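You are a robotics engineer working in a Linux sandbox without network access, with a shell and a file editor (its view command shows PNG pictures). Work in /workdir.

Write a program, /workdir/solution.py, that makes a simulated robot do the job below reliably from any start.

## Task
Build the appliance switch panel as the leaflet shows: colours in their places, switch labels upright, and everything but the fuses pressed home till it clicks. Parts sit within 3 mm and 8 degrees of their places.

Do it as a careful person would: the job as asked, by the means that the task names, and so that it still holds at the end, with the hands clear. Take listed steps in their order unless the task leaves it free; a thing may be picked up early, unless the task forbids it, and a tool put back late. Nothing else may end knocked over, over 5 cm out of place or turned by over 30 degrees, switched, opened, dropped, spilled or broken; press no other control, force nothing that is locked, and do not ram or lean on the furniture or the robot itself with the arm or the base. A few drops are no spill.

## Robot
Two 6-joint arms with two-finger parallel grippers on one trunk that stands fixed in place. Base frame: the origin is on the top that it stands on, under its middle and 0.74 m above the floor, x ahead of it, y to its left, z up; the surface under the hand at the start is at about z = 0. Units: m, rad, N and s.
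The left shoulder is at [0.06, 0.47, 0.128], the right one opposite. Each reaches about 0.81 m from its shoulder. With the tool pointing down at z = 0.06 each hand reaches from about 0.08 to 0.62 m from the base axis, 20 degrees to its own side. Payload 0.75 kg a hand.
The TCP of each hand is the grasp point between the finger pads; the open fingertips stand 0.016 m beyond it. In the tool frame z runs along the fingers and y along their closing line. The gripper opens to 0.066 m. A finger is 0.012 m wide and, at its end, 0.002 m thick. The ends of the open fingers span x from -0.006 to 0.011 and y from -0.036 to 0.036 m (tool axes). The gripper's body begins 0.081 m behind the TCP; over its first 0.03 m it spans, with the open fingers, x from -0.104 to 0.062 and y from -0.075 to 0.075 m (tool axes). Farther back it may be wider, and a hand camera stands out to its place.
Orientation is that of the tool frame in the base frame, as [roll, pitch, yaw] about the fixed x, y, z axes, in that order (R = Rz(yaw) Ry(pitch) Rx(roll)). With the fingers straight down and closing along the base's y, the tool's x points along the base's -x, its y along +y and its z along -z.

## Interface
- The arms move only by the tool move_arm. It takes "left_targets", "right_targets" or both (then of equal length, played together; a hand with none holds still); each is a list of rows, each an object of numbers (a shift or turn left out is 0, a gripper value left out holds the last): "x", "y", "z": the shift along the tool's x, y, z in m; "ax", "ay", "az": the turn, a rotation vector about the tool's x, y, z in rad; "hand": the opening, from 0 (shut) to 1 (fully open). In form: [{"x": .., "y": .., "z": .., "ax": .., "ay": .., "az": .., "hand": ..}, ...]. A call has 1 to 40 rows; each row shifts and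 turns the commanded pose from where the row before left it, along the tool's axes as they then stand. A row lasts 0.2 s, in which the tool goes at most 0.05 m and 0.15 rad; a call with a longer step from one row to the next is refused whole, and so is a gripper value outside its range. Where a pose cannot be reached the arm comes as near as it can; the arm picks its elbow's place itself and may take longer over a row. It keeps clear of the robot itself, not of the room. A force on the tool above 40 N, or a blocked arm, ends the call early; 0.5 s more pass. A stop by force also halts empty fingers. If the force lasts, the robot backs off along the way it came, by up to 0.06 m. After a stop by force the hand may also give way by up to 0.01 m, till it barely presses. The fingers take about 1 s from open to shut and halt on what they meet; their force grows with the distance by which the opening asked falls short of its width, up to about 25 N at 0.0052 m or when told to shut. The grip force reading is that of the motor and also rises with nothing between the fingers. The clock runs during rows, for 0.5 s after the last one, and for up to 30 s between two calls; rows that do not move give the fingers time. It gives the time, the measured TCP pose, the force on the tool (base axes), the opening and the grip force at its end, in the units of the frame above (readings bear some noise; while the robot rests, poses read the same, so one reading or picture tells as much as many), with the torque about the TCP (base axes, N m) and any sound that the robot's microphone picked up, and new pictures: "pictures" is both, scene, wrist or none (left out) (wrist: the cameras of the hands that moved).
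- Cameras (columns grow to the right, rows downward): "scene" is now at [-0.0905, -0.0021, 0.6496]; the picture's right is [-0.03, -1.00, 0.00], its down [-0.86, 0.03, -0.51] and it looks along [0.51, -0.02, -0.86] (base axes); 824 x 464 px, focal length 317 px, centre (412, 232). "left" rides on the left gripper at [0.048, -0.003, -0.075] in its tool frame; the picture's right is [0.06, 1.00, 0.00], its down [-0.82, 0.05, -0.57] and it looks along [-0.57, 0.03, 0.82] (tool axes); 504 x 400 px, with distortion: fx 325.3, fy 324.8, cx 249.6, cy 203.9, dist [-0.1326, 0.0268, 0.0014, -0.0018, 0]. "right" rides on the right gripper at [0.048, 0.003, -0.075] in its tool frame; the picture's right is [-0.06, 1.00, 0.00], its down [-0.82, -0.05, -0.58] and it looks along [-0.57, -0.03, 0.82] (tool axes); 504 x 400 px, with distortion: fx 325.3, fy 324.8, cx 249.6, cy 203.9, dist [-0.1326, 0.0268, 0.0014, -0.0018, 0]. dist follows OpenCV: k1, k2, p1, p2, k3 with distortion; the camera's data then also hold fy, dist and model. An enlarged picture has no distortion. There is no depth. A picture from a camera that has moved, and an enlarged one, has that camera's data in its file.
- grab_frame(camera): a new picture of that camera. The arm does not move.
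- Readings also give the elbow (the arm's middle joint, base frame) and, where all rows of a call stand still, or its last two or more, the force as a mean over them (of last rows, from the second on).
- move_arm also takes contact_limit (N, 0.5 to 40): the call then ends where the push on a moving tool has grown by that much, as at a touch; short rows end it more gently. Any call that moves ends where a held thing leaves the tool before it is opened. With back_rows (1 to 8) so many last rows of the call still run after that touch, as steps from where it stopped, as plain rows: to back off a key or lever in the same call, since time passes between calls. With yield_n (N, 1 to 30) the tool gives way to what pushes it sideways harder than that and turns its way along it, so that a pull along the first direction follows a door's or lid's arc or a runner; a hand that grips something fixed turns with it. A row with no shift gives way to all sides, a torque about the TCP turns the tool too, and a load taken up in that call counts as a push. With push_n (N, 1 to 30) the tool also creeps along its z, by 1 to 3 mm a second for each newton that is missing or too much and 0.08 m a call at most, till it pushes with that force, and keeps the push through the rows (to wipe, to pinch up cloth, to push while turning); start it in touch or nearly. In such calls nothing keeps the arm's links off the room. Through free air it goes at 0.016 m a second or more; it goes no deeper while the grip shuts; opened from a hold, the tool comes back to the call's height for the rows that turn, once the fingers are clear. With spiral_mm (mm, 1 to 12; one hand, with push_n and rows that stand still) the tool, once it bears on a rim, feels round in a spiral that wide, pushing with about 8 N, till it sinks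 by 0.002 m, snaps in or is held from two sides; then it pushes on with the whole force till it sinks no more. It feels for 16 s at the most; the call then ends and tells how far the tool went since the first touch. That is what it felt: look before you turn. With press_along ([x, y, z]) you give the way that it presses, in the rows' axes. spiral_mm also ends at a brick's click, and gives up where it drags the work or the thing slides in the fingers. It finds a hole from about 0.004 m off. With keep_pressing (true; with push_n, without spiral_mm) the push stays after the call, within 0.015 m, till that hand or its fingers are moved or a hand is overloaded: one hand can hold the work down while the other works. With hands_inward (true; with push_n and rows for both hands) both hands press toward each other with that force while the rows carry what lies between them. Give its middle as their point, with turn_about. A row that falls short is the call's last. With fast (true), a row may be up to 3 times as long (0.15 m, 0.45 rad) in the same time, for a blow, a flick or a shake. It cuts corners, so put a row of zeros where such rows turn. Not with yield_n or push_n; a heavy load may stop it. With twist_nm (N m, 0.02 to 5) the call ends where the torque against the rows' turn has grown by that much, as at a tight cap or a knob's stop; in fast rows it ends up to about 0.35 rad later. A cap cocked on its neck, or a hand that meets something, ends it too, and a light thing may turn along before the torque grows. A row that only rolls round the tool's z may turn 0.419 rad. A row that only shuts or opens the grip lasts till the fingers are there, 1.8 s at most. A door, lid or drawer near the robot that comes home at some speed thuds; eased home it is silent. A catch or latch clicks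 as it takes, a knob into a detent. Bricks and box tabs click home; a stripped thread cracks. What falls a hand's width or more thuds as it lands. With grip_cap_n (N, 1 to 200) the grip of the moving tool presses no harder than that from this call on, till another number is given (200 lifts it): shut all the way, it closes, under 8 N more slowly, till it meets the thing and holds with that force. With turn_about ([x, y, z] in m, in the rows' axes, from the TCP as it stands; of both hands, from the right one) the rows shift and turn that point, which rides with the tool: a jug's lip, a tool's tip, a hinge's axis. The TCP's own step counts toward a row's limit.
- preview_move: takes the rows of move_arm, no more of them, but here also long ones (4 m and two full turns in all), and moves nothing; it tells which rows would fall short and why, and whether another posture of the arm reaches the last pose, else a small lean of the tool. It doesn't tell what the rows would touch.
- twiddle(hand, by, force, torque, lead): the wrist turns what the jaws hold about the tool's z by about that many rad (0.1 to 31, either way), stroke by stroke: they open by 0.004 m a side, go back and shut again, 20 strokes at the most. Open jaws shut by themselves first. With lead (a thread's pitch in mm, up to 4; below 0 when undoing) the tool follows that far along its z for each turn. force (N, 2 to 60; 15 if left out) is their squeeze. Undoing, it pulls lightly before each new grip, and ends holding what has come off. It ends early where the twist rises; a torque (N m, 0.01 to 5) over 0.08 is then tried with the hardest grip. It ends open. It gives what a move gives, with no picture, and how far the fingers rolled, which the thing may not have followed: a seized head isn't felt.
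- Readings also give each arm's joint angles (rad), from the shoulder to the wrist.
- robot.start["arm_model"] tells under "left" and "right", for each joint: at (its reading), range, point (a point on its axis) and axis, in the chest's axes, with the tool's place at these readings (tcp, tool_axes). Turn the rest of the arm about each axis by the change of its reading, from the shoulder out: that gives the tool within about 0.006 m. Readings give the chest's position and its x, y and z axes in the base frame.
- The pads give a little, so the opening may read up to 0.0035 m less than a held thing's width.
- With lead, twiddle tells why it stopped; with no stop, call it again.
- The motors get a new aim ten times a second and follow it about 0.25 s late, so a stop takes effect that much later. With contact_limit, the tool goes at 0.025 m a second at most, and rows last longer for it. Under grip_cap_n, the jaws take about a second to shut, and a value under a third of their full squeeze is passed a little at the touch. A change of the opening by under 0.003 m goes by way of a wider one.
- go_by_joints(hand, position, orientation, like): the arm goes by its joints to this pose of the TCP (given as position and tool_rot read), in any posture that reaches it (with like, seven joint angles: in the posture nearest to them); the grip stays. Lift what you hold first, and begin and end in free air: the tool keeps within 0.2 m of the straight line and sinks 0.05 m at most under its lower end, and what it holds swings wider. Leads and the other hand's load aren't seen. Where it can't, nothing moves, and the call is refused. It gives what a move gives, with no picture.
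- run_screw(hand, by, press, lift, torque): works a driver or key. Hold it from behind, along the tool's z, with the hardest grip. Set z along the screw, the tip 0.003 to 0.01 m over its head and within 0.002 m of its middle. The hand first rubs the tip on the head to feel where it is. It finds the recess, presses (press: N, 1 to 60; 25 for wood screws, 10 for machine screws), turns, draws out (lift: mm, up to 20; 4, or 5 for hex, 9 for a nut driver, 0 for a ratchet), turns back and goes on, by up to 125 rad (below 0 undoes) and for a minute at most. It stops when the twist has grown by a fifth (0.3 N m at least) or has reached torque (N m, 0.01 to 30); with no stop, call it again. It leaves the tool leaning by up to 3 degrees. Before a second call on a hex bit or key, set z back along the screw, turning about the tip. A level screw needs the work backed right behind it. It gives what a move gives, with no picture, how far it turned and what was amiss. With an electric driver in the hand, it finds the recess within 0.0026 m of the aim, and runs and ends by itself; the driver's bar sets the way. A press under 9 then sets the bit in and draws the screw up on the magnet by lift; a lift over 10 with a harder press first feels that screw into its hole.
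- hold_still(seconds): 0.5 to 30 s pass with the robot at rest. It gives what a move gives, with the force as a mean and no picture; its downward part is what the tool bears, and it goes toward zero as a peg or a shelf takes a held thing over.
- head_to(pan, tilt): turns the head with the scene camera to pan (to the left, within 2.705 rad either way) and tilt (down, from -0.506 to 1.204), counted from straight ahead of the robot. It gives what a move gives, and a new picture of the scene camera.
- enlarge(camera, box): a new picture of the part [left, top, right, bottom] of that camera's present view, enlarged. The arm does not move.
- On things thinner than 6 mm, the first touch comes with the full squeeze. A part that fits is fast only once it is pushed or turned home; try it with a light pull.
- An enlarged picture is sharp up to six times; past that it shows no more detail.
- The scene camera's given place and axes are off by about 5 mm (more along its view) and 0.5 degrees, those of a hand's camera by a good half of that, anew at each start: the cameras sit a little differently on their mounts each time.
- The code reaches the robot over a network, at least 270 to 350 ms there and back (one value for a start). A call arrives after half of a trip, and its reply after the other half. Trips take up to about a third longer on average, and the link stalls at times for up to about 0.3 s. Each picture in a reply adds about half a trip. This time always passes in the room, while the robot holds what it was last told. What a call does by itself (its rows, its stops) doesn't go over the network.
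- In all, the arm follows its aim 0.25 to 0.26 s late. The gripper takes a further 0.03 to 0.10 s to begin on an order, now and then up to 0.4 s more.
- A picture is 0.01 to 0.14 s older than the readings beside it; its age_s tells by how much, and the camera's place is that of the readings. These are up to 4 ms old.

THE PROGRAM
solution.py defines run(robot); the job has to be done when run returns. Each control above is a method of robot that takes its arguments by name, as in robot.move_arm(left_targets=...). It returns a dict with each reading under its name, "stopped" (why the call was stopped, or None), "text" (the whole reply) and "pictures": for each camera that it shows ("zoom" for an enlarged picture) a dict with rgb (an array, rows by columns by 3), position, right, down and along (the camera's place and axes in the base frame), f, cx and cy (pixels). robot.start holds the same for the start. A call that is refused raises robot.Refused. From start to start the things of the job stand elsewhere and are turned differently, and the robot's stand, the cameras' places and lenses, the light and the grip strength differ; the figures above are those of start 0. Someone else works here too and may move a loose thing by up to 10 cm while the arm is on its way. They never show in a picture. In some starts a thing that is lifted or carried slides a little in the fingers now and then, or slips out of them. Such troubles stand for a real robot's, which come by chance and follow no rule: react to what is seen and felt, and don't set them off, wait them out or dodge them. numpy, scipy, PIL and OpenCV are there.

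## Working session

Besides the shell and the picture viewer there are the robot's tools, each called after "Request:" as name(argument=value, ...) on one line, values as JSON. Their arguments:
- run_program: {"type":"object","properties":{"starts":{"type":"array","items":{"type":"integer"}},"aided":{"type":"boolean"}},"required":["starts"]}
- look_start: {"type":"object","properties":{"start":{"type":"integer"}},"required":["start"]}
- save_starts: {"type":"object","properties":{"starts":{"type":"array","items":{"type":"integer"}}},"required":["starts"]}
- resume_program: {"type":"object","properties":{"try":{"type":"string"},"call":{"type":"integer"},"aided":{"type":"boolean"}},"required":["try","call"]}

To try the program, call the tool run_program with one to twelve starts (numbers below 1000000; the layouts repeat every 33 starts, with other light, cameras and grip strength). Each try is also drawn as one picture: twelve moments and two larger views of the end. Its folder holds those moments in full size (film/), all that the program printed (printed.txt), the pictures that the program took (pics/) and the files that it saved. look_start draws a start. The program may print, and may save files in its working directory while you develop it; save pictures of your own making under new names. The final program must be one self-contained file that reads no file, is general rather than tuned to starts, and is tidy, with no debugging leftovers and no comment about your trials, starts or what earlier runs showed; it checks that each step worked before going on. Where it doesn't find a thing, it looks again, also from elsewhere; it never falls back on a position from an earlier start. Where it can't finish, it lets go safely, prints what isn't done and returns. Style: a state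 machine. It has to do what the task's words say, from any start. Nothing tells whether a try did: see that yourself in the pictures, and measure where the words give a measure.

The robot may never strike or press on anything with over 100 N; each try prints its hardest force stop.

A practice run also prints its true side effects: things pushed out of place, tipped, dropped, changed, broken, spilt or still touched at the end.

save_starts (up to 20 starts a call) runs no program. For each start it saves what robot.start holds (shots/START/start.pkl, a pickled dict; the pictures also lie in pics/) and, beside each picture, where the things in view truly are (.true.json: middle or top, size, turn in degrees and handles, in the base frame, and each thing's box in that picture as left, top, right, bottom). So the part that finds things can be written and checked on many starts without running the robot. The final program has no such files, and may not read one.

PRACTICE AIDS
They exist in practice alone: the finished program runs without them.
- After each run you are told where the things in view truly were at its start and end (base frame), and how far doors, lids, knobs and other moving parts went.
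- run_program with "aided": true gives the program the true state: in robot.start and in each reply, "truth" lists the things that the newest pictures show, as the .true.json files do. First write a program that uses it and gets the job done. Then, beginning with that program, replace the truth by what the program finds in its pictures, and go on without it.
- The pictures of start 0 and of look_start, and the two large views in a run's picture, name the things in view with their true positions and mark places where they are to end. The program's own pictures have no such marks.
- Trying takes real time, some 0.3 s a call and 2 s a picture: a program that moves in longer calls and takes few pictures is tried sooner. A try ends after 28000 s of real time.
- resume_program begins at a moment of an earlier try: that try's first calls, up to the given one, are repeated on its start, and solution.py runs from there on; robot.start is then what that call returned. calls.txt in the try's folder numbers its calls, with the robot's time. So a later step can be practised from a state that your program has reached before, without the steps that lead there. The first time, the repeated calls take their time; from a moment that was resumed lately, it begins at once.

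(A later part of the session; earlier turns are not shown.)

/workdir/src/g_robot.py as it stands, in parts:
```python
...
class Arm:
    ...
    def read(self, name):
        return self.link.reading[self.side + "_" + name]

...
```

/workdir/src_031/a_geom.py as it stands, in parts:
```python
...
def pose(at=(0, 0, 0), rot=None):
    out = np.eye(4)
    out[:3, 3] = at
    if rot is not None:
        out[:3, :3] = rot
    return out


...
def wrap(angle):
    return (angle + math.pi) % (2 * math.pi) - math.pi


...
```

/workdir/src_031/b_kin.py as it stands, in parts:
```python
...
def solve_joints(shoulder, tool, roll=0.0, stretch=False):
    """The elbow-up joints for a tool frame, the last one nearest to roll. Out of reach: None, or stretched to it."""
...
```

```bash
cd /workdir; python3 - <<'E'
exec(open('/workdir/dev/vt.py').read())
np.set_printoptions(linewidth=200,suppress=True,precision=1,sign=' ',floatmode='fixed')
L=pickle.load(open('runs/033_start35/log.pkl','rb')); D={d['n']:d for d in L}; sh=np.array([.06,.47,.128])
for a,b in ((5,29),(40,56)):
  p0=None
  for n in range(a,b+1):
    d=D[n]; T=pose(d['left_position'],Rotation.from_euler('xyz',d['left_tool_rot']).as_matrix()); q=solve_joints(sh,T); ja=np.array(d['left_joint angles'])
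    if p0 is None: p0=(np.array(d['left_position']),np.array(d['left_tool_rot']),q,ja); print(d['left_position'],d['left_tool_rot'],ja.tolist(),q.round(4).tolist())
    print(n,d['call'][:4],'pos',(d['left_position']-p0[0])*1e3,'rot',np.array([wrap(x) for x in d['left_tool_rot']-p0[1]])*1e3,'ik',(q-p0[2])*1e3,'read',np.round((ja-p0[3])*1e3).astype(int))
E
```

```text
[0.3801, 0.0934, 0.1155] [-3.133, -0.006, 2.311] [0.864, 0.511, 0.0, 1.21, 0.009, 1.426, 0.031] [-0.8628, 0.5099, 1.2116, -0.0089, 1.4258, -0.0309]
5 hold pos [ 0.0  0.0  0.0] rot [ 0.0  0.0  0.0] ik [ 0.0  0.0  0.0  0.0  0.0  0.0] read [ 0  0  0  0  0  0  0]
6 hold pos [ 0.0 -0.1  0.1] rot [ 0.0  0.0  0.0] ik [-0.1  0.2 -0.7 -0.0  0.5 -0.1] read [ 0  0  0  0  0  0  0]
7 hold pos [ 0.0 -0.1  0.2] rot [ 0.0  2.0  0.0] ik [-0.2 -1.3  1.6  0.1 -2.2 -0.1] read [ 0  0  0  0  0 -2  0]
8 move pos [ 0.0 -0.1  0.2] rot [ 0.0  2.0  0.0] ik [-0.2 -1.3  1.6  0.1 -2.2 -0.1] read [ 0  0  0  0  0 -2  0]
9 hold pos [ 0.0 -0.1  0.2] rot [ 0.0  2.0  0.0] ik [-0.2 -1.3  1.6  0.1 -2.2 -0.1] read [ 0  0  0  0  0 -2  0]
10 hold pos [ 0.0 -0.2  0.3] rot [ 0.0  2.0  0.0] ik [-0.3 -1.1  0.8  0.1 -1.7 -0.3] read [ 0  0  0  0  0 -2  0]
11 hold pos [ 0.0 -0.2  0.3] rot [ 0.0  2.0  0.0] ik [-0.3 -1.1  0.8  0.1 -1.7 -0.3] read [ 0  0  0  0  0 -2  0]
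12 move pos [-0.1 -0.1  0.4] rot [ 0.0  2.0  0.0] ik [-0.3 -1.7  1.5  0.1 -1.8 -0.3] read [ 0  0  0  0  0  0  0]
13 hold pos [-0.1 -0.4  0.9] rot [ 0.0  2.0  0.0] ik [-0.7 -1.1 -1.2  0.1  0.3 -0.7] read [ 0  0  0  0  0  0  0]
14 hold pos [-0.1 -0.5  1.1] rot [ 0.0  2.0  0.0] ik [-0.8 -1.0 -2.1  0.1  1.1 -0.9] read [ 0  0  0 -2  0  0  0]
15 hold pos [ 0.0 -0.6  1.3] rot [ 0.0  2.0  0.0] ik [-0.8 -0.5 -3.5  0.1  2.0 -0.8] read [ 0  0  0 -2  0  0  0]
16 hold pos [ 0.0 -0.6  1.4] rot [ 0.0  2.0  0.0] ik [-0.8 -0.6 -3.7  0.1  2.3 -0.8] read [ 0  0  0 -2  0  0  0]
17 hold pos [-0.1 -0.9  1.5] rot [ 0.0  4.0  0.0] ik [-1.4 -1.5 -2.5  0.1  0.0 -1.4] read [ 0  0  0 -2  0  2  0]
18 hold pos [ 0.0 -0.9  1.6] rot [ 0.0  4.0  0.0] ik [-1.2 -1.4 -3.1  0.1  0.5 -1.3] read [ 0  0  0 -4  0  2  0]
19 hold pos [ 0.0 -0.9  1.7] rot [ 0.0  4.0  0.0] ik [-1.2 -1.4 -3.4  0.1  0.8 -1.3] read [ 0  0  0 -4  0  2  0]
20 hold pos [ 0.0 -0.9  1.8] rot [ 0.0  4.0  0.0] ik [-1.2 -1.5 -3.6  0.1  1.1 -1.3] read [ 0  0  0 -4  0  2  0]
21 move pos [ 0.0 -1.0  2.0] rot [ 0.0  4.0  0.0] ik [-1.4 -1.3 -4.6  0.1  1.9 -1.4] read [ 0  0  0 -4  0  2  0]
22 hold pos [ 0.0 -1.0  2.1] rot [ 0.0  4.0  0.0] ik [-1.4 -1.3 -4.8  0.1  2.2 -1.4] read [ 0  0  0 -6  0  2  0]
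23 hold pos [ 0.1 -1.0  2.2] rot [ 0.0  4.0  0.0] ik [-1.2 -1.2 -5.5  0.1  2.6 -1.3] read [ 0  0  0 -6  0  2  0]
24 hold pos [ 0.1 -1.1  2.3] rot [ 0.0  4.0  0.0] ik [-1.3 -0.9 -6.2  0.1  3.1 -1.4] read [ 0  0  0 -6  0  2  0]
25 hold pos [ 0.1 -1.1  2.4] rot [ 0.0  4.0  0.0] ik [-1.3 -1.0 -6.5  0.1  3.4 -1.4] read [ 0  0  0 -6  0  2  0]
26 hold pos [ 0.1 -1.2  2.4] rot [ 0.0  6.0  0.0] ik [-1.5 -2.2 -4.4  0.2  0.6 -1.5] read [ 0  0  0 -6  0  2  0]
27 hold pos [ 0.1 -1.1  2.4] rot [ 0.0  4.0  0.0] ik [-1.3 -1.0 -6.5  0.1  3.4 -1.4] read [ 0  0  0 -6  0  2  0]
28 hold pos [ 0.1 -1.1  2.3] rot [ 0.0  4.0  0.0] ik [-1.3 -0.9 -6.2  0.1  3.1 -1.4] read [ 0  0  0 -6  0  2  0]
29 hold pos [ 0.1 -1.0  2.2] rot [ 0.0  4.0  0.0] ik [-1.2 -1.2 -5.5  0.1  2.6 -1.3] read [ 0 -1  0 -6  0  2  0]
[0.38, 0.094, 0.1115] [-3.14, -0.019, 2.309] [0.864, 0.524, 0.0, 1.206, 0.003, 1.433, 0.031] [-0.8648, 0.5204, 1.2077, -0.0022, 1.4325, -0.0319]
40 move pos [ 0.0  0.0  0.0] rot [ 0.0  0.0  0.0] ik [ 0.0  0.0  0.0  0.0  0.0  0.0] read [ 0  0  0  0  0  0  0]
41 move pos [-0.2 -0.2 -0.2] rot [ 0.0  0.0  2.0] ik [-0.6  0.2  0.3 -0.0 -0.5 -2.5] read [ 2  0  0  0  0  0  2]
42 move pos [-0.2 -0.2 -0.2] rot [ 2.0  0.0  2.0] ik [ 0.3  0.2  0.4 -2.1 -0.6 -1.5] read [ 2  0  0 -2  0  0  2]
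43 move pos [-0.2 -0.3 -0.3] rot [ 2.0  0.0  2.0] ik [ 0.1  0.5  0.2 -2.1 -0.7 -1.6] read [ 2  0  0 -2  0  2  2]
44 move pos [-0.3 -0.4 -0.3] rot [ 2.0  0.0  0.0] ik [-0.2  0.6  0.1 -2.0 -0.7  0.1] read [ 2  0  0 -2  0  2  2]
45 move pos [-0.3 -0.5 -0.4] rot [ 2.0  0.0  0.0] ik [-0.3  0.9 -0.2 -2.0 -0.8 -0.0] read [ 2  0  0 -2  0  0  0]
46 move pos [-0.3 -0.7 -0.5] rot [ 0.0  0.0  0.0] ik [-1.4  1.6 -1.0 -0.0 -0.6 -1.4] read [ 2  0  0 -2  0 -2  0]
47 move pos [-0.3 -0.7 -0.5] rot [ 0.0  2.0 -3.0] ik [-1.4  0.1  1.5  0.1 -3.6  1.6] read [ 2  0  0  0  0 -2 -1]
48 move pos [-0.4 -0.7 -1.5] rot [ 2.0  0.0 -2.0] ik [-0.7  1.9  1.8 -2.0 -3.8  1.6] read [ 2  0  0  2  0 -4 -1]
49 hold pos [-0.4 -0.7 -1.5] rot [ 2.0  0.0 -2.0] ik [-0.7  1.9  1.8 -2.0 -3.8  1.6] read [ 2  0  0  2  0 -5 -1]
50 hold pos [-0.4 -0.8 -1.5] rot [ 2.0  1.0 -1.0] ik [-0.9  1.4  2.6 -2.0 -5.1  0.4] read [ 2  0  0  4  0 -5 -1]
51 hold pos [-0.5 -0.8 -1.4] rot [ 2.0  1.0  2.0] ik [-1.0  1.1  2.8 -2.0 -5.0 -2.7] read [ 2  0  0  2  0 -5  2]
52 hold pos [-0.5 -0.8 -1.4] rot [ 2.0  0.0  2.0] ik [-1.0  1.9  1.6 -2.1 -3.5 -2.7] read [ 2  0  0  2  0 -4  2]
53 hold pos [-0.5 -0.9 -1.4] rot [ 2.0  0.0  2.0] ik [-1.1  2.2  1.1 -2.1 -3.3 -2.8] read [ 2  0  0  2  0 -4  2]
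54 hold pos [-0.5 -1.0 -1.4] rot [ 2.0  0.0  2.0] ik [-1.2  2.5  0.6 -2.1 -3.1 -2.9] read [ 2  1  0  2  0 -4  2]
55 hold pos [-0.5 -1.0 -1.4] rot [ 2.0  0.0  2.0] ik [-1.2  2.5  0.6 -2.1 -3.1 -2.9] read [ 2  1  0  0  0 -4  2]
56 hold pos [-0.6 -1.1 -1.4] rot [ 2.0  0.0  2.0] ik [-1.5  2.5  0.5 -2.1 -3.1 -3.2] read [ 2  1  0  0  0 -4  2]
```

```bash
cd /workdir && wc -l src/*.py && cat src/g_robot.py
```

```text
    80 src/a_geom.py
    45 src/b_kin.py
   369 src/c_vision.py
   158 src/d_parts.py
   100 src/e_kinds.py
   165 src/f_finder.py
   343 src/g_robot.py
   261 src/h_station.py
   192 src/i_plan.py
   563 src/j_job.py
  2276 total
# ---------------------------------------------------------------- the robot

SIDES = ("left", "right")
OPEN = 0.066
TIP = np.array([3.7, 0.0, 16.0]) * MM
STIFFNESS = np.array([170.0, 230.0, 430.0, 90.0, 135.0, 30.0])


def rod(start, end, width):
    """A drum of this width in mm round a line, as a shape and its frame."""
    way = unit(end - start)
    rot = turn(unit(np.cross(EZ, way)) * math.acos(np.clip(way[2], -1, 1)))
    return block_shape(width, -width / 2, norm(end - start) / MM + width / 2), pose(start, rot)


FOOT, COLUMN = block_shape(226, 0, 8), block_shape(152, 0, 200)
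MAST = [(block_shape(104, 0, 45), np.eye(4)), (block_shape(76, 0, 95), np.eye(4)),
        rod(np.array([-0.002, 0, 0.1]), np.array([-0.09, 0, 0.5]), 40)]


def camera_frame(picture):
    u, _, vt = np.linalg.svd(np.column_stack([picture["right"], picture["down"], picture["along"]]))
    return pose(picture["position"], u @ vt)


def weight_torques(shoulder, joints):
    """Roughly what the arm's own weight asks of each joint."""
    tool, points, axes = links(shoulder, joints)
    torques = np.zeros(6)
    for mass, at, count in ((0.8, points[1:3].mean(0), 2), (0.6, points[2:4].mean(0), 3), (0.2, points[4], 3),
                            (0.9, points[4] + 0.08 * tool[:3, 2], 6)):
        torques[:count] += (np.cross(at - points, -9.81 * mass * EZ) * axes).sum(1)[:count]
    return torques


def tool_heading(frame):
    """The yaw of tool_rot that closes the fingers along the same line."""
    return math.atan2(-frame[0, 1], frame[1, 1])


class Link:
    """The robot's controls with the newest readings, and a count of the sounds heard."""

    def __init__(self, robot):
        self.robot, self.reading, self.heard = robot, robot.start, Counter()

    def call(self, control, **arguments):
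        reply = getattr(self.robot, control)(**arguments)
        if "left_position" in reply:
            self.reading = reply
        for sound in ("snap", "pop", "thud"):
            self.heard[sound] += str(reply.get("heard")).count(sound)
        return reply

    def attempt(self, control, **arguments):
        """A call that may be refused, which gives None."""
        try:
            return self.call(control, **arguments)
        except self.robot.Refused:
            return None

    def catches(self):
        """How many catches hold: each snaps as it takes and pops as it lets go."""
        return self.heard["snap"] - self.heard["pop"]


class Calibration:
    """A Kalman filter for what the readings leave out: joint offsets and flex, camera mounts, the housing's place."""

    ARMS = {"left": 0, "right": 18}
    HOUSING, SCENE = slice(36, 42), slice(42, 48)

    def __init__(self):
        arm = np.r_[np.full(6, 0.03), np.array([0.1, 1, 6, 6, 6, 0.1]) * MM, np.full(3, 5 * MM), np.full(3, 0.4 * DEG)]
        housing = (0.3, 0.3, 0.7 * MM, 0.02 * DEG, 0.02 * DEG, 3 * DEG)
        self.state = np.zeros(48)
        self.spread = np.diag(np.r_[arm, arm, housing, np.full(3, 6 * MM), np.full(3, 0.5 * DEG)] ** 2)
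        self.state[38] = DECK * MM

    def bend(self, arm, joints, state=None):
        """How far the joints truly stand from these readings."""
        own = (self.state if state is None else state)[self.ARMS[arm.side]:]
        return own[:6] + own[6:12] * weight_torques(arm.shoulder, joints)

    def tool(self, arm, joints, state=None):
        return links(arm.shoulder, joints + self.bend(arm, joints, state))[0]

    def mount(self, arm, state=None):
        return nudged(arm.mount, (self.state if state is None else state)[self.ARMS[arm.side]:][12:18])

    def housing(self, state=None):
        return nudged(np.eye(4), (self.state if state is None else state)[self.HOUSING])

    def scene(self, given, state=None):
        return given @ nudged(np.eye(4), (self.state if state is None else state)[self.SCENE])

    def expect(self, predict, floor):
        """The frame that predict makes of the state, its slopes by the state, and its information matrix."""
        frame = predict(self.state)
        slopes = np.column_stack([gap(frame, predict(self.state + step)) for step in np.eye(48) * 1e-5]) / 1e-5
        return frame, slopes, np.linalg.inv(slopes @ self.spread @ slopes.T + floor)

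    def learn(self, frame, slopes, fit, floor):
        """Takes in a fit of the frame that was expected; returns how surprising it was."""
        noise = np.linalg.inv(fit.told + belief(0.1, 1.0)) + floor
        miss = gap(frame, fit.frame)
        weight = np.linalg.inv(slopes @ self.spread @ slopes.T + noise)
        surprise = float(miss @ weight @ miss)
        weight = np.linalg.inv(slopes @ self.spread @ slopes.T + noise * max(1.0, surprise / 15))
        gain = self.spread @ slopes.T @ weight
        self.state = self.state + gain @ miss
        self.spread = self.spread - gain @ slopes @ self.spread
        return surprise


class Friction:
    """Learns how far each joint trails its aim: an offset, and a dead band to either side of it."""

    def __init__(self):
        self.offset = np.zeros(6)
        self.band = np.array([3.5, 17.0, 9.0, 3.5, 3.5, 4.5]) * MM
        self.spread = np.array([np.diag([4 * MM, 0.3 * band]) ** 2 for band in self.band])

    def lag(self, load, way):
        sag = np.array([0, -4 + 3.5 * load[1], 7, 0, 1.5, 0]) * MM
        return sag + self.offset - way * self.band

    def learn(self, miss, way, travel):
        for j in range(6):
            self.spread[j] += np.diag([0.7 * MM + min(0.03 * travel, 4 * MM), 0.03 * self.band[j]]) ** 2
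            if way[j]:
                slopes = np.array([1.0, -way[j]])
                gain = self.spread[j] @ slopes / (slopes @ self.spread[j] @ slopes + (1.2 * MM) ** 2)
                self.offset[j] += gain[0] * miss[j]
                self.band[j] = max(self.band[j] + gain[1] * miss[j], 1 * MM)
                self.spread[j] -= np.outer(gain, slopes @ self.spread[j])


class Arm:
    """One arm, moved by true tool frames: it allows for the calibration and for the joints' friction."""

    def __init__(self, link, calibration, side):
        self.link, self.calibration, self.side = link, calibration, side
        self.shoulder = np.array(link.reading["arm_model"][side]["point"][1]) + link.reading["chest position"]
        self.mount = inverse(self.read_frame()) @ camera_frame(link.reading["pictures"][side])
        self.friction = Friction()
        self.aim, self.sag = self.read_frame(), np.zeros(6)
        self.exact = self.short = False

    def read(self, name):
        return self.link.reading[self.side + "_" + name]

    def read_frame(self):
        return pose(self.read("position"), Rotation.from_euler("xyz", self.read("tool_rot")).as_matrix())

    def joints(self):
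        roll = self.read("joint angles")[6] * (-1 if self.side == "left" else 1)
        return solve_joints(self.shoulder, self.read_frame(), roll, stretch=True)

    def tool(self):
        return self.calibration.tool(self, self.joints())

    def opening(self):
        return self.read("grip_width")

    def tip(self):
        return carry(self.tool(), TIP)

    def support(self):
        """The upward force on the tool, as a mean where the last call gave one."""
        return self.link.reading.get(self.side + "_mean force", self.read("contact_force"))[2]

    def readings_for(self, tool, roll=0.0):
        joints = solve_joints(self.shoulder, tool, roll, stretch=True)
        return joints - self.calibration.bend(self, joints - self.calibration.bend(self, joints))

    def glide(self, start, end, pace, around=False):
        """Frames that ease from start to end: straight, or round the shoulder with the wrist's roll kept in range."""
        ends = [start, end]
        offsets = [frame[:3, 3] - self.shoulder for frame in ends]
        polar = np.array([(math.atan2(y, x), math.hypot(x, y), z) for x, y, z in offsets])
        yaws = [bearing + wrap(tool_heading(frame) - bearing) for frame, bearing in zip(ends, polar[:, 0])]
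        if not around:
            yaws[1] = yaws[0] + wrap(yaws[1] - yaws[0])
        rests = [turn(-EZ * yaw) @ frame[:3, :3] for frame, yaw in zip(ends, yaws)]
        swing = turn_vector(rests[1] @ rests[0].T)
        length = norm(offsets[1] - offsets[0]) * (1.3 if around else 1.0)
        count = math.ceil(1.7 * max(length / pace, (abs(yaws[1] - yaws[0]) + norm(swing)) / 0.14)) + 1
        frames = []
        for share in np.arange(1, count + 1) / count:
            share -= 0.7 * math.sin(2 * math.pi * share) / (2 * math.pi)
            bearing, radius, height = polar[0] + share * (polar[1] - polar[0])
            offset = np.array([radius * math.cos(bearing), radius * math.sin(bearing), height]) if around else (
                offsets[0] + share * (offsets[1] - offsets[0]))
            rot = turn(EZ * (yaws[0] + share * (yaws[1] - yaws[0]))) @ turn(swing * share) @ rests[0]
            frames.append(pose(self.shoulder + offset, rot))
        return frames

    def go(self, tool, pace=0.03, **options):
        return self.follow(self.glide(self.tool(), tool, pace), **options)

    def follow(self, frames, **options):
        path = [self.joints()]
        for frame in frames:
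            path.append(self.readings_for(frame, path[-1][5]))
        return self.steer(path[1:], **options)

    def steer(self, path, free=True, **options):
        """Moves through joint readings; only in free air does the miss at the end tell about friction."""
        before = anchor = self.joints()
        lag = before - self.aim_joints()
        way, aims = np.zeros(6), []
        for k, joints in enumerate(path):
            ahead = path[min(k + 1, len(path) - 1)] - anchor
            moving = np.abs(ahead) > 1 * MM
            way, anchor = np.where(moving, np.sign(ahead), way), np.where(moving, joints, anchor)
            aim = joints - np.where(way, self.friction.lag(weight_torques(self.shoulder, joints), way), lag)
            aims.append(links(self.shoulder, aim)[0])
        view = self.send(aims, **options)
        if free and self.exact:
            self.friction.learn(self.joints() - path[-1], way, norm(path[-1] - before))
        return view

    def creep(self, point, shift, twist=0.0, rub=0.0, **options):
        """Shifts a point a little: up or down by the whole arm, sideways by the wrist, which has the least friction.

        With rub, the point goes round a spiral of that radius on its way."""
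        joints = self.joints()
        slopes = jacobian(self.shoulder, joints + self.calibration.bend(self, joints), point)
        ways = np.column_stack([np.linalg.solve(slopes, np.eye(6)[2]), np.eye(6)[:, 3:]])
        step = ways @ np.linalg.solve(slopes[[0, 1, 2, 5]] @ ways, np.r_[shift, twist])
        count = math.ceil(norm(shift) / (3 * MM)) + 1
        path = [joints + step * share for share in np.arange(1, count + 1) / count]
        for angle in np.arange(1, 25) * math.pi / 4 if rub else ():
            radius = rub * abs(math.sin(angle / 6)) ** 0.5
            circle = radius * np.array([math.cos(angle), math.sin(angle), 9 * math.sin(0.7 * angle)])
            path.append(joints + step + np.r_[0, 0, 0, np.linalg.solve(slopes[[0, 1, 5], 3:], circle)])
        return self.steer(path, **options)

    def give(self, point):
        """How far the point yields to a push from below, in m/N."""
        return float(jacobian(self.shoulder, self.joints(), point)[2] ** 2 @ (1 / STIFFNESS))

    def settle(self, **options):
        """Takes the strain off the joints, so that they stay where they are."""
        joints = self.joints()
        aim = joints - self.friction.lag(weight_torques(self.shoulder, joints), 0)
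        return self.send([links(self.shoulder, aim)[0]], **options)

    def relax(self, seconds):
        """Lets the joints creep in free air till no friction strains them, and notes how far they then sag."""
        self.settle(still=2)
        if seconds:
            self.link.call("hold_still", seconds=seconds)
        self.sag = self.aim_joints() - self.joints()

    def rebase(self):
        """After a stop the commanded pose is uncertain; going by the joints, in free air, makes it known again."""
        if not self.exact:
            aim = shifted(self.read_frame(), EZ * 5 * MM)
            reply = self.link.attempt("go_by_joints", hand=self.side, position=aim[:3, 3].tolist(),
                                      orientation=Rotation.from_matrix(aim[:3, :3]).as_euler("xyz").tolist(),
                                      like=list(self.read("joint angles")))
            if reply:
                self.exact = not reply["stopped"]
                self.aim = aim if self.exact else self.read_frame()

    def aim_joints(self):
        return solve_joints(self.shoulder, self.aim, self.joints()[5], stretch=True)

    def sprung(self, joints, force):
        """The aim that lies as far beyond these joints as it takes for this force at the fingertips."""
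        slopes = jacobian(self.shoulder, joints, carry(self.aim, TIP))[:3]
        return links(self.shoulder, joints + slopes.T @ force / STIFFNESS)[0]

    def wound(self, force):
        """The aim at which the fingertips push with this much more force."""
        return self.sprung(self.aim_joints(), force)

    def bearing(self, joints, force):
        """The aim at which the fingertips of the relaxed arm, held at these joints, push with just this force."""
        return self.sprung(joints + self.sag, force)

    def spring_off(self):
        """Takes the fingertips off what they press in one quick stroke of the shoulder, so that no other joint drags it."""
        aim = self.aim_joints()
        aim[1] = self.joints()[1] + self.sag[1] - 0.055
        self.send([links(self.shoulder, aim)[0]], still=1)

    def rows(self, aims, shift, angle):
        """Rows that lead through these aims in steps no longer than shift and angle, and the last aim."""
        rows, now = [], self.aim
        for aim in aims:
            step = gap(now, aim)
            count = math.ceil(max(norm(step[:3]) / shift, norm(step[3:]) / angle, 1e-9))
            for _ in range(count):
                local = np.kron(np.eye(2), now[:3, :3].T) @ step / count
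                rows.append(dict(zip(("x", "y", "z", "ax", "ay", "az"), map(float, local))))
                now = nudged(now, step / count)
        return rows, now

    def can_follow(self, frames):
        """Asks the robot whether it would keep clear of itself on the way through these frames."""
        stride = math.ceil(len(frames) / 30)
        aims = [links(self.shoulder, self.readings_for(frame))[0] for frame in frames[::-stride][::-1]]
        reply = self.link.call("preview_move", **{self.side + "_targets": self.rows(aims, 1.0, 3.0)[0]})
        return "robot's body" not in reply["text"]

    def send(self, aims, hand=None, still=0, picture=False, **options):
        """Plays these aims as rows, one after the other."""
        rows, self.aim = self.rows(aims, 0.049, 0.148)
        if hand is not None:
            rows = rows or [{}]
            rows[0]["hand"] = float(np.clip(hand / OPEN, 0, 1))
        rows += [{}] * still
        while rows:
            batch, rows = rows[:40], rows[40:]
            pictures = "wrist" if picture and not rows else "none"
            reply = self.link.call("move_arm", **{self.side + "_targets": batch}, pictures=pictures, **options)
            self.short = bool(reply["stopped"]) or any("out of reach" in key for key in reply)
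            if self.short:
                self.aim, self.exact = self.read_frame(), False
                break
        if picture and self.side not in reply["pictures"]:
            reply = self.link.call("grab_frame", camera=self.side)
        return self.view(reply["pictures"][self.side]) if picture else None

    def view(self, picture):
        return View(picture, self.tool() @ self.calibration.mount(self))

    def jaws(self):
        """The fingers as something that hides edges."""
        return jaw_shape(self.opening()), self.tool()

    def foot(self):
        at = pose(self.shoulder * (1, 1, 0))
        return [(FOOT, at), (COLUMN, at)]

    def limbs(self):
        tool, points, _ = links(self.shoulder, self.joints())
        return [rod(points[1], points[2], 90), rod(points[2], points[4], 70), rod(points[4], tool[:3, 3], 150)]
```

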